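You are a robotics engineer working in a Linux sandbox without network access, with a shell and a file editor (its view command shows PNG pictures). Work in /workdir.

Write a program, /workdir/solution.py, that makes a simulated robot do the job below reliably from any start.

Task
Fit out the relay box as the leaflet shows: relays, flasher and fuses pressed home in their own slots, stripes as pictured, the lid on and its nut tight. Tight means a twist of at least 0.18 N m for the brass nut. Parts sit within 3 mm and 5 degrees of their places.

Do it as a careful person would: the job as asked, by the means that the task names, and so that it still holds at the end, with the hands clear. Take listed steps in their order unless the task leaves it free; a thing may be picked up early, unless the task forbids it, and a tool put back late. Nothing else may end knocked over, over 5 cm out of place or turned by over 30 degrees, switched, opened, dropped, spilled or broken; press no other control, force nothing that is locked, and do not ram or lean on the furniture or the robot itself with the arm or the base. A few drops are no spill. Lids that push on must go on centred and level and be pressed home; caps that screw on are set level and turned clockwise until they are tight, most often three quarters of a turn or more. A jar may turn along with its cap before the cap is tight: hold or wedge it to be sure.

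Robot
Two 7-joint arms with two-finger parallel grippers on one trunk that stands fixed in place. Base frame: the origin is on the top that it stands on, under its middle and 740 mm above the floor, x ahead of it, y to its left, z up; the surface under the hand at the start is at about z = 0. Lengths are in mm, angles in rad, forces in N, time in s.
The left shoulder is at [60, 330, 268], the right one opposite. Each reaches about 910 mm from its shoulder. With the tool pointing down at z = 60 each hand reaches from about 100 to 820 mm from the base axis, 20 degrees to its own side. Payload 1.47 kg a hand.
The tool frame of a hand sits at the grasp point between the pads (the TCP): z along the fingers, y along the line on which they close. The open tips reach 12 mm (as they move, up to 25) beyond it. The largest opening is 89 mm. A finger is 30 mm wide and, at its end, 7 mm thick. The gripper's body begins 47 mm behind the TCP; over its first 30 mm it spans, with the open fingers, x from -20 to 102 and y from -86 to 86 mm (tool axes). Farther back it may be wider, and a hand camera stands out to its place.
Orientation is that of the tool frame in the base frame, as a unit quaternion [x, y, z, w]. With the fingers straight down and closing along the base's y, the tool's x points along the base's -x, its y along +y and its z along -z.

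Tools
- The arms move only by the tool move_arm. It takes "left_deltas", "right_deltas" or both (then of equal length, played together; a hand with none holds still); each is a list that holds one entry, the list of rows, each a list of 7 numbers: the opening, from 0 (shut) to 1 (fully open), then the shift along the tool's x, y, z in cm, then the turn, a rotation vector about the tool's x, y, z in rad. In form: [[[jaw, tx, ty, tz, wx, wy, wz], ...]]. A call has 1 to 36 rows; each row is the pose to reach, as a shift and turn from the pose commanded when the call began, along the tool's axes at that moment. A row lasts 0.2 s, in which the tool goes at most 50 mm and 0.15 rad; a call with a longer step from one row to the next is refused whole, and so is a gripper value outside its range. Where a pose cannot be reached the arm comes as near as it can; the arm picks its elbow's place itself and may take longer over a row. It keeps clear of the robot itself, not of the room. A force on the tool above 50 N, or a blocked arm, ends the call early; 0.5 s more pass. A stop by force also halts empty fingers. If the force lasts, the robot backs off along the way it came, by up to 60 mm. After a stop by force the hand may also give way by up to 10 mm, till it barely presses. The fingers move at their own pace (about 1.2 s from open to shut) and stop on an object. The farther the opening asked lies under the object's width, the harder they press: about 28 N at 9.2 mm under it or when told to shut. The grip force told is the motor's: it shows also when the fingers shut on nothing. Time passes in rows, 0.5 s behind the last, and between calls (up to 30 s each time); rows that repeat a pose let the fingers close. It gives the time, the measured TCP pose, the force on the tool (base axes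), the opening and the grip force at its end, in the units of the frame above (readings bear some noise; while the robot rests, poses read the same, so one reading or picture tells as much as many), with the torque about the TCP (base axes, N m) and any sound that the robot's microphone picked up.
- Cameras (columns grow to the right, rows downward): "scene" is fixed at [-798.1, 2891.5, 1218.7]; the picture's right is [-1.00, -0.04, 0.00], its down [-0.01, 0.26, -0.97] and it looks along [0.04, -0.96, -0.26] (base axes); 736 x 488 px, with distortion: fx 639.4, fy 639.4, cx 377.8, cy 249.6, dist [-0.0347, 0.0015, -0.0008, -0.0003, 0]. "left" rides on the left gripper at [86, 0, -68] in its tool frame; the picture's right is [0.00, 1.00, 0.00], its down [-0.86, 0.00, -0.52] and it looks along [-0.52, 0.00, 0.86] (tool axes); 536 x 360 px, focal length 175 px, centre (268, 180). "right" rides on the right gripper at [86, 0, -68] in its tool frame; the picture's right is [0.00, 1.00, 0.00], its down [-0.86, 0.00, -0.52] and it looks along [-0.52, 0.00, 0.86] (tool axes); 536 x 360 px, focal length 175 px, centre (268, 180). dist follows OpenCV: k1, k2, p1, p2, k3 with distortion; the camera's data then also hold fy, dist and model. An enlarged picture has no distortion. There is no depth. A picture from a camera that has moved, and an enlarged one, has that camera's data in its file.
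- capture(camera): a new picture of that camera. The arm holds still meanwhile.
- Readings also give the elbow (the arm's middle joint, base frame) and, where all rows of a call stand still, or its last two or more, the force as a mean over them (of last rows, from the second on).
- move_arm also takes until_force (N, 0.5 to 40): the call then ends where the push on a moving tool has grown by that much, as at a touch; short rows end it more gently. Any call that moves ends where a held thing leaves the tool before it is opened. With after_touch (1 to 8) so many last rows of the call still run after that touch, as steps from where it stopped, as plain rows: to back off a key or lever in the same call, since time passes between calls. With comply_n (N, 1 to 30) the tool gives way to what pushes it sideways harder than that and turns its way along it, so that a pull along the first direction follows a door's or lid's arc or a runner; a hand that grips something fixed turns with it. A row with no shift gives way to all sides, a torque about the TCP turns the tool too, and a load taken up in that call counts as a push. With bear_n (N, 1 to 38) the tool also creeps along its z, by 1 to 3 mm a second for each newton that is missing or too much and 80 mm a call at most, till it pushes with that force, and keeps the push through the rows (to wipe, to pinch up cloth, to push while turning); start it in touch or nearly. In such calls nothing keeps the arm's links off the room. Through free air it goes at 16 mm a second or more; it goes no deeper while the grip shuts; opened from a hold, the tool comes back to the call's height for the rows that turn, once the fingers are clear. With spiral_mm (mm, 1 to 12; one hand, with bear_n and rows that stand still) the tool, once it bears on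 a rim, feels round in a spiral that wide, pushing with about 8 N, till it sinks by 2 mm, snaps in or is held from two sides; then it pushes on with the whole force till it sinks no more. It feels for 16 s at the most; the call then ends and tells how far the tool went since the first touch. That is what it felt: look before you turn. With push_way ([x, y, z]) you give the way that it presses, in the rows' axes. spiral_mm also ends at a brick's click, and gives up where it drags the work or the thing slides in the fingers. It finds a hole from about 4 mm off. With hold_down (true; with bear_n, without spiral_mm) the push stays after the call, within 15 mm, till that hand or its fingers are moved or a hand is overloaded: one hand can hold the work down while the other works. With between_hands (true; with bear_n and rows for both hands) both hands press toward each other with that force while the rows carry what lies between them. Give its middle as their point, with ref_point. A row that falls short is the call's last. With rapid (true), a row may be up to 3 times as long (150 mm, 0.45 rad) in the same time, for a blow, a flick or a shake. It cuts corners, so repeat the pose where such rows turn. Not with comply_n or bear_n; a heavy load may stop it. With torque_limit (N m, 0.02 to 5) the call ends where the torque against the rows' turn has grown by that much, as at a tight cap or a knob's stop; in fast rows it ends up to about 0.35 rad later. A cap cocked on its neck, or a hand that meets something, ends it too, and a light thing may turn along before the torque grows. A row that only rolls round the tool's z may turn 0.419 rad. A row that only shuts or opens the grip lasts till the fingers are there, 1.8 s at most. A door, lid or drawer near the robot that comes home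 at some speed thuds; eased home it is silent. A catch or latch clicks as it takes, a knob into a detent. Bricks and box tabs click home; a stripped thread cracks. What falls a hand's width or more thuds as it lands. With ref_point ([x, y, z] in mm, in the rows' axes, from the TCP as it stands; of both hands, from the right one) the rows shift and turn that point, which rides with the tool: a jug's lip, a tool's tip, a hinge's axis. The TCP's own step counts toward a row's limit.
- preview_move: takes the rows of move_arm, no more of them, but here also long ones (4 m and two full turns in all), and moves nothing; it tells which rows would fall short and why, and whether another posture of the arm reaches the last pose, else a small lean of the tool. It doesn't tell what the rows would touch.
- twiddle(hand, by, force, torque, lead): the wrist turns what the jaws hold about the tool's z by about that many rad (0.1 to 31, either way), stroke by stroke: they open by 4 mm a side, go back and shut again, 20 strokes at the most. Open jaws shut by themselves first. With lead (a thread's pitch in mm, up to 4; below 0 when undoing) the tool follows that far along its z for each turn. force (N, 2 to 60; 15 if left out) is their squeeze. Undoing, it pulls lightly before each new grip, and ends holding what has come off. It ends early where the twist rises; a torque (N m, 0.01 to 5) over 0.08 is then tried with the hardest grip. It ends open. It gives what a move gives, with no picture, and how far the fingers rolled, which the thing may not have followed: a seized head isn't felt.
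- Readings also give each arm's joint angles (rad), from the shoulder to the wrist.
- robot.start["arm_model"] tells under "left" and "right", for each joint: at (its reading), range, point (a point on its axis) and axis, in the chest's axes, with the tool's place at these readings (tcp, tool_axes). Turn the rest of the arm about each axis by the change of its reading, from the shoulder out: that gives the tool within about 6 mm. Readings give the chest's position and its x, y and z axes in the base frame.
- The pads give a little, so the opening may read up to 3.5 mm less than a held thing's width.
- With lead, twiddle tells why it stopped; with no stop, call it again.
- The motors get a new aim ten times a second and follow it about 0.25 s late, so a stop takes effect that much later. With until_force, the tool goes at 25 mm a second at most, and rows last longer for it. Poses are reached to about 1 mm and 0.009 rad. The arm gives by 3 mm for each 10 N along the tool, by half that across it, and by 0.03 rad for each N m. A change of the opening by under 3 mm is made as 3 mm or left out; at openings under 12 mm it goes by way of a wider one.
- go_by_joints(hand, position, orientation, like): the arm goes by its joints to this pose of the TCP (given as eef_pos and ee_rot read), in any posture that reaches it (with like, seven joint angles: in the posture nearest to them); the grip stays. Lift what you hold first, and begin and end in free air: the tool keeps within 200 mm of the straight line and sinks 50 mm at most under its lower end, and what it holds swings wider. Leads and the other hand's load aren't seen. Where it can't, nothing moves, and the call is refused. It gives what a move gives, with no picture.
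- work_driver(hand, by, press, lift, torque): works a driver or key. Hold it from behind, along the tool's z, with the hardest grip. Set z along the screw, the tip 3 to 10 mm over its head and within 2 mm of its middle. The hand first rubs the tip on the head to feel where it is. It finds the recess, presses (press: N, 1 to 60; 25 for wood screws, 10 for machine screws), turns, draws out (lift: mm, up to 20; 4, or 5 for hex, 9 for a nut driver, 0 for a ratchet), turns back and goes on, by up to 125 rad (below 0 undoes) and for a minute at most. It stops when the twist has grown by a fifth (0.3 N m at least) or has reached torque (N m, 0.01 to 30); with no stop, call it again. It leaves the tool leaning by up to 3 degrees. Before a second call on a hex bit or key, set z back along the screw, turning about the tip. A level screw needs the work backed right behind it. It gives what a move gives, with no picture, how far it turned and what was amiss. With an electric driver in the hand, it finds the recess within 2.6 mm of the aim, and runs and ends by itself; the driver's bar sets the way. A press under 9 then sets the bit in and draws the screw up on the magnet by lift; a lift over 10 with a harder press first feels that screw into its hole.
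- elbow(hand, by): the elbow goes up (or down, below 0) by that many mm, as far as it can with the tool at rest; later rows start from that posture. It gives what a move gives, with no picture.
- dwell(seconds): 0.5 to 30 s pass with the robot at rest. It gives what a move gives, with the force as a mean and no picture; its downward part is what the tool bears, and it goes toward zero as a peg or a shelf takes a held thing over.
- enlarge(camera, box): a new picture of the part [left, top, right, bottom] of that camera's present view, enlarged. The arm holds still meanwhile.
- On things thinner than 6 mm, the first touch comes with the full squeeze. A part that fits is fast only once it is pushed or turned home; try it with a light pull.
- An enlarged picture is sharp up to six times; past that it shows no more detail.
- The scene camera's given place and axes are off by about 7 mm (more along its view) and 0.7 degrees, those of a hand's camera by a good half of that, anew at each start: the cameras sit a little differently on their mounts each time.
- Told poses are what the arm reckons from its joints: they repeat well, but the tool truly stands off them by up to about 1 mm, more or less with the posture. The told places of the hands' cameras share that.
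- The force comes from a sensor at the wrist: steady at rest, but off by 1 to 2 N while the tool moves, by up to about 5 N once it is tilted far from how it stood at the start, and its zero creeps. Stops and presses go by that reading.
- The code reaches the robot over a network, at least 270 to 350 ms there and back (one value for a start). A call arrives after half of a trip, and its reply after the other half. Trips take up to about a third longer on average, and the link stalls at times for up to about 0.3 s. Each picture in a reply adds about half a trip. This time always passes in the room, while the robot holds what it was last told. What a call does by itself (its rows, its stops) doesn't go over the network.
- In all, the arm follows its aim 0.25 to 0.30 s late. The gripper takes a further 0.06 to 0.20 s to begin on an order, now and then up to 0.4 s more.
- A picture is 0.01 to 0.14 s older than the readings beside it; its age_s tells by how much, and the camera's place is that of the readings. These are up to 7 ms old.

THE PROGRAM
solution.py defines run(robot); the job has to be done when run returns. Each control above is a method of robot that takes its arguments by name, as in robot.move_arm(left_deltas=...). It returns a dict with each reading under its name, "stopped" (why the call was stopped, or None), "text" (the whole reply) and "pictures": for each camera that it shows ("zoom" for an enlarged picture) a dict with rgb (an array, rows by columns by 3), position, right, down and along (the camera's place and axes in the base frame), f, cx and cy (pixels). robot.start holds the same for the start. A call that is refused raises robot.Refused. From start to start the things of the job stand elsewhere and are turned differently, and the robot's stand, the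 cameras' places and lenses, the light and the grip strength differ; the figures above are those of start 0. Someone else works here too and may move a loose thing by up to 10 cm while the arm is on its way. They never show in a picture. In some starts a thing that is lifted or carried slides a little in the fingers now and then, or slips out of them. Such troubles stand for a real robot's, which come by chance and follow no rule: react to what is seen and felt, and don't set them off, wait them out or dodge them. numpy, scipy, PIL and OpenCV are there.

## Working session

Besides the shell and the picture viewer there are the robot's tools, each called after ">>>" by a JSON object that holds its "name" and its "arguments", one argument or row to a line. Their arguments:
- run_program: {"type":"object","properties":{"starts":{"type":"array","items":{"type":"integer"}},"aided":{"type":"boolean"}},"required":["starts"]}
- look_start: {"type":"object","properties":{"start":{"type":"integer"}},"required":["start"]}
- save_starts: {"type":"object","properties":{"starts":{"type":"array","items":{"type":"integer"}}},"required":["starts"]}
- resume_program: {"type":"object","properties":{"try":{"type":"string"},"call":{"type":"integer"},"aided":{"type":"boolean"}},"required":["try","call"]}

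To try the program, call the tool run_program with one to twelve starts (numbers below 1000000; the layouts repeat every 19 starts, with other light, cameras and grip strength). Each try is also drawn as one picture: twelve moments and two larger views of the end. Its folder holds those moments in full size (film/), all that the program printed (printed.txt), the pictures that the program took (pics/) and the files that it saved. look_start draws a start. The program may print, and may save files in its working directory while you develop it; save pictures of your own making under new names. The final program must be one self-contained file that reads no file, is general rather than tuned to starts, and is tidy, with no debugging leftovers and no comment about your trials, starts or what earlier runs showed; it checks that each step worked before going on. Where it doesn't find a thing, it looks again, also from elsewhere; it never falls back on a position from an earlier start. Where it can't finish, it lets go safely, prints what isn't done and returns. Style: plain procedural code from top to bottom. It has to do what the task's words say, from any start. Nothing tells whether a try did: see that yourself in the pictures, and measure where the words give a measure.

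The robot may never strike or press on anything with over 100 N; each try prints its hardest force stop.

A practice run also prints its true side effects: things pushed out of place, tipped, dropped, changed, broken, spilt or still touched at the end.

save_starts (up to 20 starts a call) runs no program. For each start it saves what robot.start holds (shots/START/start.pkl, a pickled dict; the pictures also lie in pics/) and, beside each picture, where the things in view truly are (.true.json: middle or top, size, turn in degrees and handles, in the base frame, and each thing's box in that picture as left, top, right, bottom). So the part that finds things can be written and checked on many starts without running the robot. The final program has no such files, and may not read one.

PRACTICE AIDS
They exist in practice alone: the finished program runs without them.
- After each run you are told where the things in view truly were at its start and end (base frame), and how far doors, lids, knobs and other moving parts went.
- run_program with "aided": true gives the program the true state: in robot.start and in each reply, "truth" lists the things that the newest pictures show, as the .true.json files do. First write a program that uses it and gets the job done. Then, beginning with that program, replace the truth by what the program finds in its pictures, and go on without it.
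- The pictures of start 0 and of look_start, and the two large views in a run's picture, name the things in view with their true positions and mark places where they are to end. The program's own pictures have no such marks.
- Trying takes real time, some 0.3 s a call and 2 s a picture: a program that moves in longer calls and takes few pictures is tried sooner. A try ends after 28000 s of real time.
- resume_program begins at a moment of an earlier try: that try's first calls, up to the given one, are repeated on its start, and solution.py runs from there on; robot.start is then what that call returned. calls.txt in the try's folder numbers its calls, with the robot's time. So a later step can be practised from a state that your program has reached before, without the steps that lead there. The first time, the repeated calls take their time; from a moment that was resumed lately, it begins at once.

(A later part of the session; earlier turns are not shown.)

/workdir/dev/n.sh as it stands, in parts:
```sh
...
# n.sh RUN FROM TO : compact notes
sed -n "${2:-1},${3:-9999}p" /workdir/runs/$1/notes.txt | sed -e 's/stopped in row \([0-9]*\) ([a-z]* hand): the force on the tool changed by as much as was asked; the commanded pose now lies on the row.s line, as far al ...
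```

>>> {"name": "run_program", "arguments": {
  "starts": [41,47,51,43,49,52],
  "aided": true
}}

```text
start 41: the program ran to its end; ended at 1616 s after 852 calls; force stops 0; side effects: none; picture: runs/029_start41/film.png
truly, at the start (base frame, mm): clear lid middle [358.0, -231.0, 43.0], turned 64.0 degrees; blade fuse middle [296.0, 296.0, 17.0], turned 59.0 degrees; blade fuse middle [428.0, 343.0, 17.0], turned -70.0 degrees; blade fuse middle [292.0, 358.0, 17.0], turned 88.0 degrees; blade fuse middle [420.0, 277.0, 17.0], turned -26.0 degrees; blade fuse middle [247.0, 160.0, 17.0], turned -131.0 degrees; blade fuse middle [237.0, 236.0, 35.0], turned -90.0 degrees; lamp relay middle [362.0, 375.0, 38.0], turned -90.0 degrees; lamp relay middle [362.0, 207.0, 38.0], turned 0.0 degrees; horn relay middle [362.0, 319.0, 38.0], turned -180.0 degrees; flasher can middle [362.0, 263.0, 41.0], turned -90.0 degrees; brass nut middle [167.0, -32.0, 12.0], turned 24.0 degrees; relay box middle [347.0, 50.0, 69.0], turned -90.0 degrees; wiring board middle [312.0, 50.0, 15.0], turned -90.0 degrees; wiring leaflet middle [567.0, 152.0, 133.0], turned -89.0 degrees
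truly, at the end (base frame, mm): clear lid middle [349.0, 51.0, 80.0], turned 90.0 degrees; blade fuse middle [326.0, 123.0, 63.0], turned 90.0 degrees; blade fuse middle [326.0, 94.0, 63.0], turned 90.0 degrees; blade fuse middle [326.0, 65.0, 63.0], turned 90.0 degrees; blade fuse middle [326.0, 36.0, 63.0], turned 90.0 degrees; blade fuse middle [326.0, 7.0, 63.0], turned 90.0 degrees; blade fuse middle [326.0, -22.0, 63.0], turned -90.0 degrees; lamp relay middle [377.0, 119.0, 66.0], turned -90.0 degrees; lamp relay middle [377.0, 73.0, 66.0], turned -91.0 degrees; horn relay middle [377.0, 27.0, 66.0], turned -90.0 degrees; flasher can middle [377.0, -19.0, 69.0], turned -89.0 degrees; brass nut middle [348.0, 50.0, 119.0], turned -29.0 degrees; ignition coil box middle [302.0, 525.0, 28.0], turned -84.0 degrees; red tape gun middle [315.0, -425.0, 29.0], turned 0.0 degrees; brake cylinder middle [202.0, 520.0, 23.0], turned -102.0 degrees
The relay box is fitted out.

start 47: the program ran to its end; ended at 1816 s after 953 calls; force stops 0; side effects: none; picture: runs/029_start47/film.png
truly, at the start (base frame, mm): clear lid middle [277.0, -331.0, 43.0], turned -4.0 degrees; blade fuse middle [199.0, -31.0, 17.0], turned 1.0 degrees; blade fuse middle [265.0, 286.0, 17.0], turned 70.0 degrees; blade fuse middle [287.0, 372.0, 17.0], turned 97.0 degrees; blade fuse middle [187.0, 294.0, 35.0], turned -90.0 degrees; blade fuse middle [248.0, 329.0, 17.0], turned -67.0 degrees; blade fuse middle [369.0, 361.0, 17.0], turned 72.0 degrees; lamp relay middle [312.0, 325.0, 38.0], turned -90.0 degrees; lamp relay middle [312.0, 157.0, 38.0], turned 0.0 degrees; horn relay middle [312.0, 269.0, 38.0], turned 180.0 degrees; flasher can middle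 [312.0, 213.0, 41.0], turned -90.0 degrees; brass nut middle [113.0, 23.0, 13.0], turned -88.0 degrees; wiring leaflet middle [513.0, 4.0, 133.0], turned -91.0 degrees; relay box middle [297.0, 0.0, 69.0], turned -90.0 degrees; wiring board middle [262.0, 0.0, 15.0], turned -90.0 degrees; disc sander plug middle [750.0, 142.0, 200.0], turned 180.0 degrees
truly, at the end (base frame, mm): clear lid middle [298.0, 1.0, 80.0], turned 90.0 degrees; blade fuse middle [276.0, 72.0, 63.0], turned 90.0 degrees; blade fuse middle [276.0, 43.0, 63.0], turned 90.0 degrees; blade fuse middle [276.0, 14.0, 63.0], turned 90.0 degrees; blade fuse middle [275.0, -15.0, 63.0], turned -90.0 degrees; blade fuse middle [276.0, -44.0, 63.0], turned 90.0 degrees; blade fuse middle [276.0, -73.0, 63.0], turned -90.0 degrees; lamp relay middle [327.0, 69.0, 66.0], turned -91.0 degrees; lamp relay middle [327.0, 23.0, 66.0], turned -90.0 degrees; horn relay middle [327.0, -23.0, 66.0], turned -90.0 degrees; flasher can middle [327.0, -69.0, 69.0], turned -90.0 degrees; brass nut middle [298.0, 0.0, 119.0], turned 143.0 degrees; red tape gun middle [265.0, -475.0, 29.0], turned 0.0 degrees; ignition coil box middle [252.0, 475.0, 28.0], turned -84.0 degrees; brake cylinder middle [152.0, 470.0, 23.0], turned -102.0 degrees
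While fitting the yellow fuse, the yellow fuse slipped out of the fingers.
While fitting the nut, the nut slipped out of the fingers.
The relay box is fitted out.

start 51: the program ran to its end; ended at 1813 s after 968 calls; force stops 1, the hardest at 134 N; side effects: none; picture: runs/029_start51/film.png
truly, at the start (base frame, mm): clear lid middle [361.0, -322.0, 43.0], turned -82.0 degrees; blade fuse middle [433.0, 261.0, 17.0], turned -41.0 degrees; blade fuse middle [432.0, 305.0, 17.0], turned 59.0 degrees; blade fuse middle [249.0, -54.0, 17.0], turned -170.0 degrees; blade fuse middle [267.0, 324.0, 15.0], turned 90.0 degrees; blade fuse middle [285.0, 215.0, 17.0], turned -104.0 degrees; blade fuse middle [315.0, 311.0, 17.0], turned 58.0 degrees; lamp relay middle [362.0, 275.0, 38.0], turned -90.0 degrees; lamp relay middle [362.0, 107.0, 38.0], turned 0.0 degrees; horn relay middle [362.0, 219.0, 38.0], turned -180.0 degrees; flasher can middle [362.0, 163.0, 41.0], turned -90.0 degrees; brass nut middle [215.0, -98.0, 20.0], turned 95.0 degrees; relay box middle [347.0, -50.0, 69.0], turned -90.0 degrees; wiring leaflet middle [573.0, -67.0, 133.0], turned -89.0 degrees; wiring board middle [312.0, -50.0, 15.0], turned -90.0 degrees; ignition coil box middle [302.0, 425.0, 28.0], turned -84.0 degrees
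truly, at the end (base frame, mm): clear lid middle [349.0, -49.0, 80.0], turned -90.0 degrees; blade fuse middle [326.0, 22.0, 63.0], turned 90.0 degrees; blade fuse middle [326.0, -7.0, 63.0], turned 90.0 degrees; blade fuse middle [326.0, -94.0, 63.0], turned 90.0 degrees; blade fuse middle [326.0, -65.0, 63.0], turned 90.0 degrees; blade fuse middle [326.0, -36.0, 63.0], turned 90.0 degrees; blade fuse middle [326.0, -123.0, 63.0], turned 90.0 degrees; lamp relay middle [377.0, 19.0, 66.0], turned -89.0 degrees; lamp relay middle [377.0, -27.0, 66.0], turned -90.0 degrees; horn relay middle [377.0, -73.0, 66.0], turned -90.0 degrees; flasher can middle [377.0, -119.0, 69.0], turned -90.0 degrees; brass nut middle [348.0, -50.0, 119.0], turned 52.0 degrees; red tape gun middle [315.0, -525.0, 29.0], turned 0.0 degrees; ignition coil box middle [302.0, 425.0, 28.0], turned -84.0 degrees; brake cylinder middle [202.0, 420.0, 23.0], turned -102.0 degrees
While fitting the blue fuse, the blue fuse is not home.
The relay box is fitted out.

start 43: the program ran to its end; ended at 1484 s after 879 calls; force stops 1, the hardest at 389 N; side effects: none; picture: runs/029_start43/film.png
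truly, at the start (base frame, mm): clear lid middle [307.0, -263.0, 43.0], turned -90.0 degrees; blade fuse middle [406.0, 350.0, 10.0], turned 0.0 degrees; blade fuse middle [355.0, 351.0, 17.0], turned -53.0 degrees; blade fuse middle [239.0, 223.0, 17.0], turned -117.0 degrees; blade fuse middle [269.0, 312.0, 17.0], turned 50.0 degrees; blade fuse middle [188.0, 111.0, 17.0], turned -58.0 degrees; blade fuse middle [193.0, 64.0, 17.0], turned 133.0 degrees; lamp relay middle [312.0, 325.0, 38.0], turned -90.0 degrees; lamp relay middle [312.0, 157.0, 38.0], turned 0.0 degrees; horn relay middle [312.0, 269.0, 38.0], turned -180.0 degrees; flasher can middle [312.0, 213.0, 41.0], turned -90.0 degrees; wiring leaflet middle [525.0, -39.0, 133.0], turned -91.0 degrees; relay box middle [297.0, 0.0, 69.0], turned -90.0 degrees; wiring board middle [262.0, 0.0, 15.0], turned -90.0 degrees; ignition coil box middle [252.0, 475.0, 28.0], turned -84.0 degrees; disc sander plug middle [750.0, 142.0, 200.0], turned 180.0 degrees
truly, at the end (base frame, mm): clear lid middle [504.0, -297.0, 49.0], turned -71.0 degrees; blade fuse middle [315.0, 23.0, 67.0], turned 102.0 degrees; blade fuse middle [321.0, -5.0, 67.0], turned -78.0 degrees; blade fuse middle [326.0, -34.0, 67.0], turned -78.0 degrees; blade fuse middle [333.0, -62.0, 67.0], turned 102.0 degrees; blade fuse middle [339.0, -90.0, 67.0], turned 102.0 degrees; blade fuse middle [208.0, 26.0, 5.0], turned -1.0 degrees; lamp relay middle [365.0, 30.0, 68.0], turned -78.0 degrees; lamp relay middle [374.0, -15.0, 68.0], turned -79.0 degrees; horn relay middle [384.0, -60.0, 67.0], turned -78.0 degrees; flasher can middle [394.0, -105.0, 70.0], turned -78.0 degrees; brass nut middle [204.0, -237.0, 30.0], turned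 106.0 degrees; red tape gun middle [265.0, -475.0, 29.0], turned 0.0 degrees; ignition coil box middle [252.0, 475.0, 28.0], turned -84.0 degrees; brake cylinder middle [152.0, 470.0, 23.0], turned -102.0 degrees
While fitting the red fuse, the fingers missed the red fuse.
While fitting the red fuse, the red fuse is nowhere to be seen.
While fitting the red fuse, the red fuse is nowhere to be seen.
While fitting the red fuse, the red fuse is nowhere to be seen.
While fitting the red fuse, the red fuse is nowhere to be seen.
While fitting the red fuse, the red fuse is nowhere to be seen.
While fitting the red fuse, the red fuse is nowhere to be seen.
While fitting the red fuse, the red fuse is nowhere to be seen.
While fitting the red fuse, the red fuse is nowhere to be seen.
While fitting the red fuse, the red fuse is nowhere to be seen.
Stopped, as fitting the red fuse went wrong every time. Not done: red fuse, lid, nut.

start 49: the program ran to its end; ended at 1386 s after 700 calls; force stops 0; side effects: none; picture: runs/029_start49/film.png
truly, at the start (base frame, mm): clear lid middle [307.0, -295.0, 43.0], turned -86.0 degrees; blade fuse middle [384.0, 200.0, 17.0], turned 22.0 degrees; blade fuse middle [374.0, 316.0, 17.0], turned 111.0 degrees; blade fuse middle [190.0, -93.0, 17.0], turned -6.0 degrees; blade fuse middle [258.0, 210.0, 17.0], turned -24.0 degrees; blade fuse middle [312.0, 316.0, 17.0], turned 91.0 degrees; blade fuse middle [199.0, 324.0, 17.0], turned 80.0 degrees; lamp relay middle [312.0, 275.0, 38.0], turned -90.0 degrees; lamp relay middle [312.0, 107.0, 38.0], turned 0.0 degrees; horn relay middle [312.0, 219.0, 38.0], turned -180.0 degrees; flasher can middle [312.0, 163.0, 41.0], turned -90.0 degrees; wiring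 leaflet middle [524.0, -16.0, 133.0], turned -89.0 degrees; relay box middle [297.0, -50.0, 69.0], turned -90.0 degrees; ignition coil box middle [252.0, 425.0, 28.0], turned -84.0 degrees; wiring board middle [262.0, -50.0, 15.0], turned -90.0 degrees; brake cylinder middle [152.0, 420.0, 23.0], turned -102.0 degrees
truly, at the end (base frame, mm): clear lid middle [307.0, -295.0, 43.0], turned -86.0 degrees; blade fuse middle [157.0, 45.0, 17.0], turned 0.0 degrees; blade fuse middle [374.0, 316.0, 17.0], turned 112.0 degrees; blade fuse middle [190.0, -93.0, 17.0], turned -6.0 degrees; blade fuse middle [258.0, 209.0, 17.0], turned -25.0 degrees; blade fuse middle [312.0, 316.0, 17.0], turned 91.0 degrees; blade fuse middle [200.0, 323.0, 17.0], turned 80.0 degrees; lamp relay middle [326.0, 19.0, 66.0], turned -90.0 degrees; lamp relay middle [326.0, -27.0, 66.0], turned -90.0 degrees; horn relay middle [326.0, -73.0, 66.0], turned -91.0 degrees; flasher can middle [326.0, -119.0, 69.0], turned -90.0 degrees; brass nut middle [129.0, -28.0, 20.0], turned 171.0 degrees; red tape gun middle [265.0, -525.0, 29.0], turned 0.0 degrees; ignition coil box middle [252.0, 425.0, 28.0], turned -84.0 degrees; brake cylinder middle [152.0, 420.0, 23.0], turned -102.0 degrees
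While fitting the green fuse, the right hand missed the green fuse.
While fitting the green fuse, the right hand missed the green fuse.
While fitting the green fuse, the right hand missed the green fuse.
While fitting the green fuse, the right hand missed the green fuse.
While fitting the green fuse, the right hand missed the green fuse.
While fitting the green fuse, the right hand missed the green fuse.
While fitting the green fuse, the right hand missed the green fuse.
While fitting the green fuse, the right hand missed the green fuse.
While fitting the green fuse, the right hand missed the green fuse.
While fitting the green fuse, the right hand missed the green fuse.
Stopped, as fitting the green fuse went wrong every time. Not done: green fuse, orange fuse, yellow fuse, blue fuse, yellow fuse, red fuse, lid, nut.

start 52: the program ran to its end; ended at 1552 s after 817 calls; force stops 0; side effects: none; picture: runs/029_start52/film.png
truly, at the start (base frame, mm): clear lid middle [357.0, -295.0, 43.0], turned -86.0 degrees; blade fuse middle [252.0, -8.0, 17.0], turned -54.0 degrees; blade fuse middle [297.0, 296.0, 17.0], turned 58.0 degrees; blade fuse middle [237.0, 100.0, 35.0], turned -90.0 degrees; blade fuse middle [241.0, -60.0, 17.0], turned -148.0 degrees; blade fuse middle [245.0, -125.0, 17.0], turned 4.0 degrees; blade fuse middle [284.0, 207.0, 17.0], turned 37.0 degrees; lamp relay middle [362.0, 275.0, 38.0], turned -90.0 degrees; lamp relay middle [362.0, 107.0, 38.0], turned 0.0 degrees; horn relay middle [362.0, 219.0, 38.0], turned -180.0 degrees; flasher can middle [362.0, 163.0, 41.0], turned -90.0 degrees; brass nut middle [190.0, -338.0, 20.0], turned -119.0 degrees; relay box middle [347.0, -50.0, 69.0], turned -90.0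 degrees; wiring leaflet middle [573.0, -40.0, 133.0], turned -88.0 degrees; ignition coil box middle [302.0, 425.0, 28.0], turned -84.0 degrees; wiring board middle [312.0, -50.0, 15.0], turned -90.0 degrees
truly, at the end (base frame, mm): clear lid middle [349.0, -50.0, 80.0], turned -90.0 degrees; blade fuse middle [326.0, 22.0, 63.0], turned 90.0 degrees; blade fuse middle [326.0, -7.0, 63.0], turned 90.0 degrees; blade fuse middle [326.0, -94.0, 63.0], turned -90.0 degrees; blade fuse middle [326.0, -65.0, 63.0], turned 90.0 degrees; blade fuse middle [326.0, -36.0, 63.0], turned -90.0 degrees; blade fuse middle [326.0, -123.0, 63.0], turned 90.0 degrees; lamp relay middle [377.0, 19.0, 66.0], turned -91.0 degrees; lamp relay middle [377.0, -27.0, 66.0], turned -91.0 degrees; horn relay middle [377.0, -73.0, 66.0], turned -89.0 degrees; flasher can middle [377.0, -119.0, 69.0], turned -90.0 degrees; brass nut middle [348.0, -50.0, 118.0], turned -81.0 degrees; red tape gun middle [315.0, -525.0, 29.0], turned 0.0 degrees; ignition coil box middle [302.0, 425.0, 28.0], turned -84.0 degrees; brake cylinder middle [202.0, 420.0, 23.0], turned -102.0 degrees
The relay box is fitted out.
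```

```bash
cd /workdir; for s in 43 51; do n=$(grep -n 'stops so far' runs/029_start$s/notes.txt | head -1 | cut -d: -f1); echo "== $s"; sed -n "$((n-11)),$((n+4))p" runs/029_start$s/notes.txt | sed -e 's/  */ /g' | grep -v locate | cut -c1-360; done
```

```text
== 43
[1209 #694] *examine red fuse [200. 62. 16.] -> red fuse [200. 62. 16.] z[ 0.94 -0.34 -0. ] m0.81 10.5s
[1223 #696] mv7 l [183.1 69.1 115.8] l0 c160 F [0.1, 0.1, 0.4] w 38.4 g 0.1 q 0.3 -0.7 0.9 2.8 0.6 0.9 0.3 
[1225 #697] mv1 l [182.7 69. 92.8] l0 c160 F [0.1, 0.7, 0.6] w 38.4 g 0.0 q 0.3 -0.6 0.9 2.8 0.7 0.8 0.3 {'until_force': 8}
[1225 #698] pic 136 l pick_up
[1230 #699] mv21 l [183.2 67.6 41.5] l0 c160 F [0.0, 0.2, 0.6] w 38.4 g 0.0 q 0.1 -0.4 1.2 2.9 0.7 0.5 0.3 {'until_force': 6}
[1232 #700] mv2 l [183. 67.9 37.6] l0 c160 F [0.0, 0.3, 0.7] w 38.4 g 0.1 q 0.1 -0.3 1.2 2.9 0.7 0.5 0.3 {'until_force': 6}
[1233 #701] mv1 l [185.5 64.3 42. ] l0 c161 F [-1.8, -6.0, 3.0] w 42.4 g 0.0 q 0.1 -0.3 1.2 2.8 0.7 0.5 0.3 heard: thud stops so far: 1, the hardest at 389 N stopped in row 1 (left hand): the force on the tool passed its limit at 389 N (the readings are from after the stop); the commanded pose is now the measured one
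[1239 #702] mv1 l [189.4 63.2 45.5] l1 c161 F [-5.9, -4.1, 10.2] w 39.6 g 0.2 q 0.1 -0.4 1.1 2.8 0.7 0.5 0.3 stops so far: 1, the hardest at 389 N
[1239 #702] *TROUBLE in pick_up the fingers missed the red fuse
[1240 #703] mv2 l [188.9 68.6 91.2] l1 c162 F [0.2, 0.2, 0.1] w 37.9 g 0.0 q 0.3 -0.6 1.0 2.8 0.7 0.8 0.3 stops so far: 1, the hardest at 389 N
[1245 #705] mv15 l [323.6 518.2 339.4] l0 c-150 F [0.2, 0.1, 0.6] w 15.1 g 0.0 q -0.4 -0.5 -0.2 2.2 -0.1 1.5 0.0 stops so far: 1, the hardest at 389 N
== 51
[1052 #579] mv1 l [324.5 -63.8 127.4] l0 c0 F [0.0, 0.8, -0.9] w 0.0 g 22.3 q 0.6 0.2 0.4 2.2 -0.1 0.8 -2.1 
[1053 #580] mv1 l [324.6 -63.5 117.2] l0 c0 F [0.0, 0.7, -0.7] w 0.0 g 22.7 q 0.6 0.2 0.4 2.2 -0.1 0.8 -2.1 
[1054 #581] mv16 l [324.8 -64.5 116.3] l0 c0 F [0.0, 0.6, -0.5] w 0.0 g 22.1 q 0.6 0.2 0.4 2.2 -0.1 0.8 -2.1 {'until_force': 5} stopped in row 4 (left hand): the force on the tool changed by as much as was asked; the commanded pose now lies on the row's line, as far along as the tool got
[1055 #582] mv1 l [325.1 -64.9 116. ] l0 c0 F [-0.7, 0.9, 5.5] w 0.0 g 22.5 q 0.6 0.2 0.4 2.2 -0.1 0.8 -2.1 
[1056 #583] mv1 l [325.3 -66.9 116.1] l0 c0 F [-2.8, 1.9, 12.9] w 0.0 g 22.2 q 0.6 0.2 0.4 2.2 -0.1 0.8 -2.1 
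[1058 #584] mv1 l [325.3 -68.2 116.1] l1 c0 F [-3.6, 1.7, 19.0] w 0.0 g 22.4 q 0.6 0.2 0.4 2.2 -0.1 0.8 -2.1 
[1059 #585] mv1 l [325.2 -69. 116. ] l1 c0 F [-2.7, 1.0, 24.7] w 0.0 g 21.8 q 0.6 0.2 0.4 2.2 -0.1 0.8 -2.1 
[1060 #586] mv1 l [325.2 -73.1 115.7] l2 c0 F [-2.9, -2.7, 28.5] w 0.0 g 22.4 q 0.6 0.2 0.4 2.2 -0.1 0.8 -2.1 
[1061 #587] mv1 l [325.1 -75.8 115. ] l2 c-0 F [-2.4, -6.2, 31.3] w 0.0 g 22.3 q 0.6 0.2 0.4 2.2 -0.1 0.7 -2.1 
[1062 #588] mv1 l [324.8 -81.7 113. ] l3 c-0 F [-1.2, -12.8, 30.3] w 0.0 g 22.6 q 0.6 0.2 0.4 2.2 -0.1 0.7 -2.1 
[1063 #589] mv1 l [325.1 -85.9 109.4] l3 c-0 F [1.2, -18.9, 28.0] w 0.0 g 22.5 q 0.6 0.2 0.4 2.2 -0.1 0.7 -2.1 
[1064 #590] mv1 l [320.1 -69.6 91.8] l1 c0 F [0.0, 0.5, 2.0] w 5.6 g 0.1 q 0.6 0.2 0.4 2.2 -0.1 0.7 -2.1 stops so far: 1, the hardest at 134 N stopped in row 1 (left hand): the force on the tool passed its limit at 134 N (the readings are from after the stop); the commanded pose is now the measured one
[1065 #591] mv1 l [320.5 -69.4 91.3] l1 c0 F [0.1, 0.4, 2.2] w 0.0 g 20.1 q 0.6 0.2 0.4 2.2 -0.1 0.7 -2.1 stops so far: 1, the hardest at 134 N
[1066 #592] mv1 l [319.9 -68.8 120.4] l1 c0 F [0.2, 0.8, -0.6] w 0.0 g 17.4 q 0.6 0.2 0.4 2.2 -0.1 0.8 -2.1 stops so far: 1, the hardest at 134 N
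[1066 #592] *top -11.5 snaps 7
[1067 #593] mv1 l [320.1 -69. 126.8] l1 c0 F [0.2, 0.9, -0.8] w 0.0 g 16.9 q 0.6 0.2 0.4 2.2 -0.1 0.8 -2.1 stops so far: 1, the hardest at 134 N
```

```bash
cd /workdir && wc -l dev/p*.py && ls runs | tail -20
```

```text
   81 dev/p1_head.py
  259 dev/p2_models.py
  223 dev/p3_fit.py
  251 dev/p4_find.py
  310 dev/p5_move.py
  174 dev/p6_look.py
  193 dev/p7_plan.py
  424 dev/p8_work.py
 1915 total
024_start39
024_start40
024_start42
024_start45
024_start46
025_start45
026_start41
026_start44
026_start47
026_start50
026_start51
026_start53
027_start47
028_start41
029_start41
029_start43
029_start47
029_start49
029_start51
029_start52
```

```bash
cd /workdir && sed -n 1,420p dev/p8_work.py
```

```text
# ---------------------------------------------------------------- handling parts

def lower(hand, distance, **options):
    return move(hand, shift(z=-distance) @ S["aim"][hand], **options)


def creep(hand, T, last, touch):
    """Goes gently toward T, very slowly over the last mm; tells whether it touched something."""
    near = shift(*last * unit((S["aim"][hand] - T)[:3, 3])) @ T
    return not play(hand, line(S["aim"][hand], near, step=3.3) + line(near, T, step=1.7),
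                    until_force=touch)


def reach_in(hand, T):
    """Tells whether the open fingers got to T, or very nearly."""
    touched = creep(hand, T, 19, 6)
    short = norm((tcp(hand) - T)[:3, 3])
    if touched:
        advance(hand, -0.7)
    return short < 2.5


def grip_part(hand, across):
    return -4.5 < set_jaws(hand, 0) - across < 3


def let_go(hand, gap):
    held, S["held"][hand] = S["held"][hand], None
    set_jaws(hand, min(FULL_OPENING, held["width"] + 2 * gap))


def held_pose(hand):
    return tcp(hand) @ inv(S["held"][hand]["grip"])


def deck_in(view, hand):
    """The box as one view has it past what the hand holds, or None if it doesn't show well."""
    view = dict(view, hide=screens() + placed(held_pose(hand), S["held"][hand]["shape"]["solid"]))
    box, eye = S["boxes"][view["hand"]], camera(view)
    ray = (box - eye)[:3, 3]
    steps = span(2 + norm(ray) / 45, 1)
    offset = (slid([view], DECK, box, grid(steps, steps, [0]), 1)[1] - box)[:3, 3]
    box = about(eye[:3, 3], pose(spin(np.cross(ray, offset) / (ray @ ray)))) @ box
    box, score = refine([view], DECK, box, (1.5, 1.5, 1.5, 0.25, 0.25, 0.25), eye, 50)
    return box if score > 0.5 else None


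def measure_grip(hand):
    """Looks with both cameras how the part sits in the fingers, where it may have slid or swung.

    The two views are tied together by the deck.  Gives the box, as this hand sees it, and the
    hand's view of the part.
    """
    held, tool, T = S["held"][hand], tcp(hand), held_pose(hand)
    shape, centre = held["shape"], middle(held["shape"], T)
    spot = apply(S["box"], np.clip(apply(inv(S["box"]), centre), (-25, -70, 0), (25, 70, 0)))
    box = deck_in(look(hand, spot, 70), hand)
    box = S["boxes"][hand] if box is None else box
    views = [look(hand, centre, 22 + max(shape["half"]))]
    aside = look(other(hand), (centre + S["box"][:3, 3]) / 2, 110)
    seen = deck_in(aside, hand)
    if seen is not None:
        views.append(dict(aside, told=box @ inv(seen) @ aside["told"]))
    least = sum(outline(view, shape, T)[4].sum() for view in views)
    axes = pose(tool[:3, :3], centre)
    offsets = grid(span(10, 1), [0], span(12, 1)) @ tool[:3, :3].T
    swung = [slid(views, shape, about(centre, pose(spin(tool[:3, 1] * angle))) @ T, offsets)
             for angle in np.radians(span(40, 5))]
    fits = [refine(views, shape, guess, (3, 0.7, 3, 1, 5, 1), axes, least)
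            for guess in best(swung, 3)]
    T, score = refine(views, shape, T, (2, 0.5, 1.5, 0.5, 1, 0.5), axes, least)
    T, score = max([(T, score + 0.07)] + fits, key=lambda fit: fit[1])
    if score * min(1, 0.6 + paint_share(views, held["kind"], T)) < 0.4:
        raise Trouble("the %s does not sit properly in the fingers" % held["kind"])
    held["grip"] = inv(T) @ tool
    return box, views[0]


def pick_up(part, seat):
    """Picks a measured part up in the best way that is open; gives that plan, if there is one."""
    for plan in pick_plans(part, seat):
        hand, opening = plan["hand"], plan["width"] + 2 * plan["gap"]
        tool = part["T"] @ plan["grip"]
        onward = [tool, shift(z=20) @ tool, *way_out(shift(z=20) @ tool, 30)]
        park(other(hand))
        path = plan["cost"] < 16 and route(hand, tool @ shift(z=-55), opening, onward)
        if path:
            break
    else:
        return None
    follow(hand, path, opening)
    shape, spread = part["shape"], (2, 2, 0.2, 0.2, 0.2, 2)
    view = look(hand, place_of(part), 25 + max(shape["half"]))
    T, score = refine([view], shape, part["T"], spread)
    if score < 0.35 or norm(middle(shape, T) - place_of(part)) > 4:
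        S["missed"].append(tool)
        raise Trouble("the %s is not where it was" % part["kind"])
    part["T"] = refine(part["views"] + [view, view], shape, T, spread)[0]
    if not (reach_in(hand, part["T"] @ plan["grip"]) and grip_part(hand, plan["width"])):
        S["missed"].append(tool)
        set_jaws(hand, opening)
        raise Trouble("the fingers missed the %s" % part["kind"])
    forget(part)
    S["held"][hand] = dict(part, grip=inv(part["T"]) @ tcp(hand), width=plan["width"])
    if not (lower(hand, -20, step=7) and advance(hand, -30)):
        leave(part, held_pose(hand))
        let_go(hand, plan["gap"])
        raise Trouble("the %s is caught on something" % part["kind"])
    return plan


def nudge(part):
    """Pushes a part to where it may be easier to pick up; tells whether there was a way to."""
    ways = [(cost + effort(hand, first, push @ first) + 1.2 * rank, hand, first, push)
            for cost, first, push in nudges(part)
            for rank, hand in enumerate(hands_for(place_of(part)))]
    for _, hand, first, push in sorted(ways, key=lambda way: way[0])[:40]:
        park(other(hand))
        onward = [first, push @ first, *way_out(push @ first, 55)]
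        path = route(hand, first @ shift(z=-55), 0, onward)
        if path:
            follow(hand, path, 0)
            if reach_in(hand, first):
                creep(hand, push @ first, 1, 8)
                forget(part)
                leave(part, shift(*(tcp(hand) - first)[:2, 3]) @ part["T"])
            S["missed"].clear()
            advance(hand, -55, step=15)
            return True
    return False


def free_spots(part):
    """Spots on the board, each after a cost for being cramped, doubtful or tried before."""
    spots = apply(S["box"], grid(np.arange(-140, 71, 30), span(330, 30),
                                 [BOARD_HEIGHT - DECK_HEIGHT]))
    spots = spots[off_pedestals(spots) > 220]
    rooms = clearance(round_solid(28 + max(part["shape"]["half"]), 0, 30),
                      [shift(*spot) for spot in spots], obstacles()[2:])
    shunned = S["used"] + [place_of(hint) for hint in S["hints"]]
    return [(1.5 * (norm((shunned - spot)[:, :2], axis=1) < 60).sum() - min(room, 10) / 7, spot)
            for room, spot in zip(rooms, spots)]


def set_down(hand):
    """Leaves the held part on a free spot of the board."""
    held = S["held"][hand]
    shape, grip = held["shape"], held["grip"]
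    blocks, around = hand_blocks(hand), obstacles()[2:] + PEDESTALS
    as_held = pose((down((0, 0, 0)) @ inv(grip))[:3, :3])
    S["used"].append(held["T"][:3, 3])
    places = [(cost, shift(*spot) @ turn("z", yaw))
              for cost, spot in free_spots(held) for yaw in range(0, 360, 60)]
    ways = []
    for rest in [*shape["layings"], as_held]:
        T = laid(shape, grip, rest)
        floor = clearance(gripper(held["width"])[:-4], [T @ grip], [TABLE])[0]
        if lean(T @ grip) < 58 and floor > -2.5 or rest is as_held:
            tools = [place @ T @ grip for _, place in places]
            rooms = clearance(blocks, tools, around).clip(max=30)
            ways += [(cost + 5 * (rest is as_held) + lean(tool) / 60 - room / 10
                      + effort(hand, tool) + norm((tool - tcp(hand))[:2, 3]) / 400, tool)
                     for (cost, _), tool, room in zip(places, tools, rooms) if room > 8]
    for _, tool in sorted(ways, key=lambda way: way[0])[:90:3]:
        path = route(hand, shift(z=45) @ tool, then=[tool, *way_out(tool, 50)])
        if path:
            break
    else:
        park(hand)
        raise Trouble("there is no room to set the %s down" % held["kind"])
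    S["used"].append(tool[:3, 3])
    follow(hand, path)
    creep(hand, shift(z=-9) @ tool, 14, 4)
    if (tcp(hand) - tool)[2, 3] > 14:
        raise Trouble("the %s met something on its way down" % held["kind"])
    lower(hand, -0.7)
    leave(held, held_pose(hand))
    let_go(hand, 4)
    advance(hand, -50)


def hand_over(giver, seat):
    """Passes the held part to the other hand, which takes it so that it can be fitted."""
    taker, held = other(giver), S["held"][giver]
    shape, fingers, ways = held["shape"], gripper(held["width"]), []
    for cost, hold, across in holds(shape):
        cost += tightness(clearance(fingers, [held["grip"]], taking(hold, across))[0])
        cost += seatings(taker, held, hold, across, seat)[0][0]
        for more, T in meetings(giver, held["grip"], hold):
            more += sum(effort(hand, T @ grip @ shift(z=-85))
                        for hand, grip in ((giver, held["grip"]), (taker, hold)))
            ways.append((cost + more, T @ held["grip"], hold, across))
    for cost, tool, hold, across in sorted(ways, key=lambda way: way[0])[:15]:
        if cost < 9 and travel(giver, [tool], then=way_out(tool, 85)):
            first, T = measure_grip(giver)[1], held_pose(giver)
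            room = clearance(fingers, [held["grip"]], taking(hold, across))[0]
            path = room > -0.5 and route(taker, T @ hold @ shift(z=-85), across + 15)
            if path and not shortfall(taker, path + line(path[-1], T @ hold @ shift(z=-25))):
                follow(taker, path, across + 15)
                break
    else:
        raise Trouble("the hands cannot pass the %s" % held["kind"])
    advance(taker, 50)
    second = look(taker, middle(shape, T), 22 + max(shape["half"]))
    T = refine([first, second, second], shape, T, (1.5, 1.5, 1.5, 1, 1, 1))[0]
    if not (reach_in(taker, T @ hold) and grip_part(taker, across)):
        set_jaws(taker, across + 15)
        advance(taker, -85)
        raise Trouble("the %s hand missed the %s" % (taker, held["kind"]))
    S["held"][taker] = dict(held, grip=inv(T) @ tcp(taker), width=across)
    let_go(giver, 8)
    advance(giver, -85)
    park(giver)
    return taker


def fetch(kind, seat):
    """Gets a part of this kind into a hand, held ready for its seat; gives that hand."""
    for attempt in range(8):
        for hand in HANDS:
            park(hand)
        part = find(kind)
        chosen, cost = easiest(part, seat)
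        misses = sum(norm(tool[:3, 3] - place_of(chosen)) < 45 for tool in S["missed"])
        if (misses > 1 or cost > 9 and attempt < 2) and nudge(chosen):
            continue
        plan = pick_up(chosen, seat)
        if not plan:
            if not nudge(chosen):
                forget(chosen)
                raise Trouble("there is no way to get at the %s" % chosen["kind"])
        elif chosen is part and plan["then"] == "fit":
            return plan["hand"]
        elif chosen is part and plan["then"] == "pass":
            return hand_over(plan["hand"], seat)
        else:
            set_down(plan["hand"])
    raise Trouble("the %s cannot be taken the right way up" % kind)


# ---------------------------------------------------------------- fitting parts

def approach(hand, seat, height):
    """Takes the held part to a height over its seat; gives the turn of the seat that it chose."""
    held = S["held"][hand]
    park(other(hand))
    for _ in range(2):
        for _, turned in seatings(hand, held, held["grip"], held["width"], seat)[:4]:
            tool = S["boxes"][hand] @ turned @ held["grip"]
            path = route(hand, shift(z=height) @ tool, then=[tool])
            if path:
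                follow(hand, path)
                return turned
        park(hand)
    raise Trouble("the %s hand cannot reach the seat" % hand)


def hover(hand, seat, height):
    """Lines the held part up at a height over its seat, by sight; gives the seat's pose."""
    held = S["held"][hand]
    seat = approach(hand, seat, height + held["shape"]["pins"] + 14)
    for _ in range(5):
        T = measure_grip(hand)[0] @ seat
        goal = shift(z=height) @ T @ held["grip"]
        room = clearance(gripper(held["width"]), [T @ held["grip"]], obstacles())[0]
        if lean(goal) > 30 or room < 0:
            raise Trouble("the %s is held too badly to be fitted" % held["kind"])
        if norm((goal - tcp(hand))[:3, 3]) < 1.5:
            break
        over = line(S["aim"][hand], shift(z=max(0, (tcp(hand) - goal)[2, 3])) @ goal, step=5)
        if not play(hand, over + line(over[-1], goal, step=5), until_force=8):
            raise Trouble("the %s met something over its seat" % held["kind"])
    return T


def press(hand, limit):
    """Pushes straight down, giving way sideways, until a snap or until the force is at the limit.

    Gives the tool's pose under that push, and eases off.
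    """
    tare, snaps = force(hand), S["snaps"]
    lower(hand, 35, step=2.2, until_force=5)
    aim = S["aim"][hand]
    for _ in range(20):
        load = force(hand) - tare
        if load[2] > limit - 1.5 or S["snaps"] > snaps:
            break
        aim = shift(*np.clip(0.25 * load[:2], -1.5, 1.5),
                    -np.clip((limit - load[2]) / 3, 0.8, 4)) @ aim
        if not play(hand, [aim]):
            break
        S["aim"][hand] = aim
    pressed = tcp(hand)
    play(hand, [pressed])
    return pressed


def insert(hand, seat, entry, push):
    """Puts the held part into or onto its seat, which it first meets entry mm above home."""
    held = S["held"][hand]
    for _ in range(3):
        T = hover(hand, seat, entry + 7)
        move(hand, shift(z=entry + 3) @ T @ held["grip"])
        for feeling in (False, True):
            if feeling:
                play(hand, [S["aim"][hand]] * 3, bear_n=min(push, 12), spiral_mm=3)
            snaps = S["snaps"]
            if (inv(T) @ press(hand, min(push, 12)) @ inv(held["grip"]))[2, 3] < entry - 2.8:
                if push > 12 and S["snaps"] == snaps:
                    press(hand, push)
                let_go(hand, 2.5)
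                S["fitted"].append(dict(held, T=S["box"] @ seat, hand=hand))
                return T
        lower(hand, -15)
    raise Trouble("the %s does not go in" % held["kind"])


def feel_top(hand, shape, T, push, spots=((0, 0),)):
    """Presses on a part's top with shut fingers; gives how high it stands above the pose T."""
    yaw = min(shape["holds"], key=lambda yaw: abs(wrapped(
        heading(T @ down((0, 0, 0), yaw)) - heading(tcp(hand)))))
    heights = []
    for spot in spots:
        tool = T @ shift(*spot) @ hold_at(shape, yaw, 0, 0)
        lower(hand, (tcp(hand) - tool)[2, 3] - 24)
        move(hand, shift(z=24) @ tool)
        set_jaws(hand, 0)
        lower(hand, 10)
        heights.append((press(hand, push) - tool)[2, 3])
    lower(hand, -30)
    return max(heights)


def fit_plug(kind, seat):
    hand = fetch(kind, seat)
    shape, snaps = KINDS[kind][0], S["snaps"]
    T = insert(hand, seat, shape["pins"], 32)
    for push in (44, 47, 48.5):
        height = feel_top(hand, shape, T, 14 if S["snaps"] > snaps else push)
        if -3 < height < (2.7 if S["snaps"] > snaps else 2):
            return
        snaps = S["snaps"]
    leave(S["fitted"].pop(), T)
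    raise Trouble("the %s is not home" % kind)


def fit_lid(kind, seat):
    hand = fetch(kind, seat)
    T = insert(hand, seat, STUD_LENGTH - seat[2, 3], 25)
    for push in (30, 44, 48):
        if -3 < feel_top(hand, LID, T, push, ((0, 25), (0, -25))) < 2:
            return
    leave(S["fitted"].pop(), T)
    raise Trouble("the lid is not home")


def fit_nut(kind, seat):
    hand = fetch(kind, seat)
    T = insert(hand, seat, STUD_LENGTH - seat[2, 3], 8)
    for _ in range(8):
        set_jaws(hand, 36)
        move(hand, shift(*T[:3, 3]) @ hold_at(NUT, heading(tcp(hand)) + 180, 8.5, 27), step=10)
        reply = call("twiddle", hand=hand, by=20, force=20, torque=NUT_TORQUE, lead=1)
        S["aim"][hand], S["opening"][hand] = tcp(hand), jaw_gap(hand)
        if "torque asked for" in (reply["stopped"] or ""):
            if feel_top(hand, NUT, T, 6) < 2:
                return
            break
    leave(S["fitted"].pop(), T)
    raise Trouble("the nut is not tight")


def recover():
    """Draws both hands back and empties them; unsure sightings may be what stood in the way."""
    for part in S["loose"]:
        if part["merit"] < 0.7 and part["shape"] is not LID:
            doubt(part)
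    for hand in sorted(HANDS, key=lambda hand: bool(S["held"][hand])):
        if S["held"][hand]:
            lower(hand, -35, step=10)
            set_down(hand)
        elif tcp(hand)[2, 3] < 200:
            advance(hand, -50)


def clear_hands():
    recover()
    for hand in HANDS:
        park(hand)


def persist(name, step, *arguments):
    """Carries a step out, starting it afresh when something goes wrong."""
    S.update(missed=[], used=[], searches=0)
    for attempt in range(10):
        try:
            if attempt:
                recover()
            return step(*arguments)
        except Trouble as trouble:
            print("While %s, %s." % (name, trouble))
    raise Trouble("%s went wrong every time" % name)


def run(robot):
    steps = [(fit_plug, kind, seat) for kind, seat in PLUGS]
    steps += [(fit_lid, "lid", LID_SEAT), (fit_nut, "nut", NUT_SEAT)]
    try:
        begin(robot)
        while steps:
            step, kind, seat = steps[0]
            persist("fitting the " + kind, step, kind, seat)
            steps.pop(0)
    except Trouble as trouble:
        print("Stopped, as %s. Not done: %s." % (trouble, ", ".join(step[1] for step in steps)))
    try:
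        if S["boxes"]:
            persist("clearing the hands", clear_hands)
```

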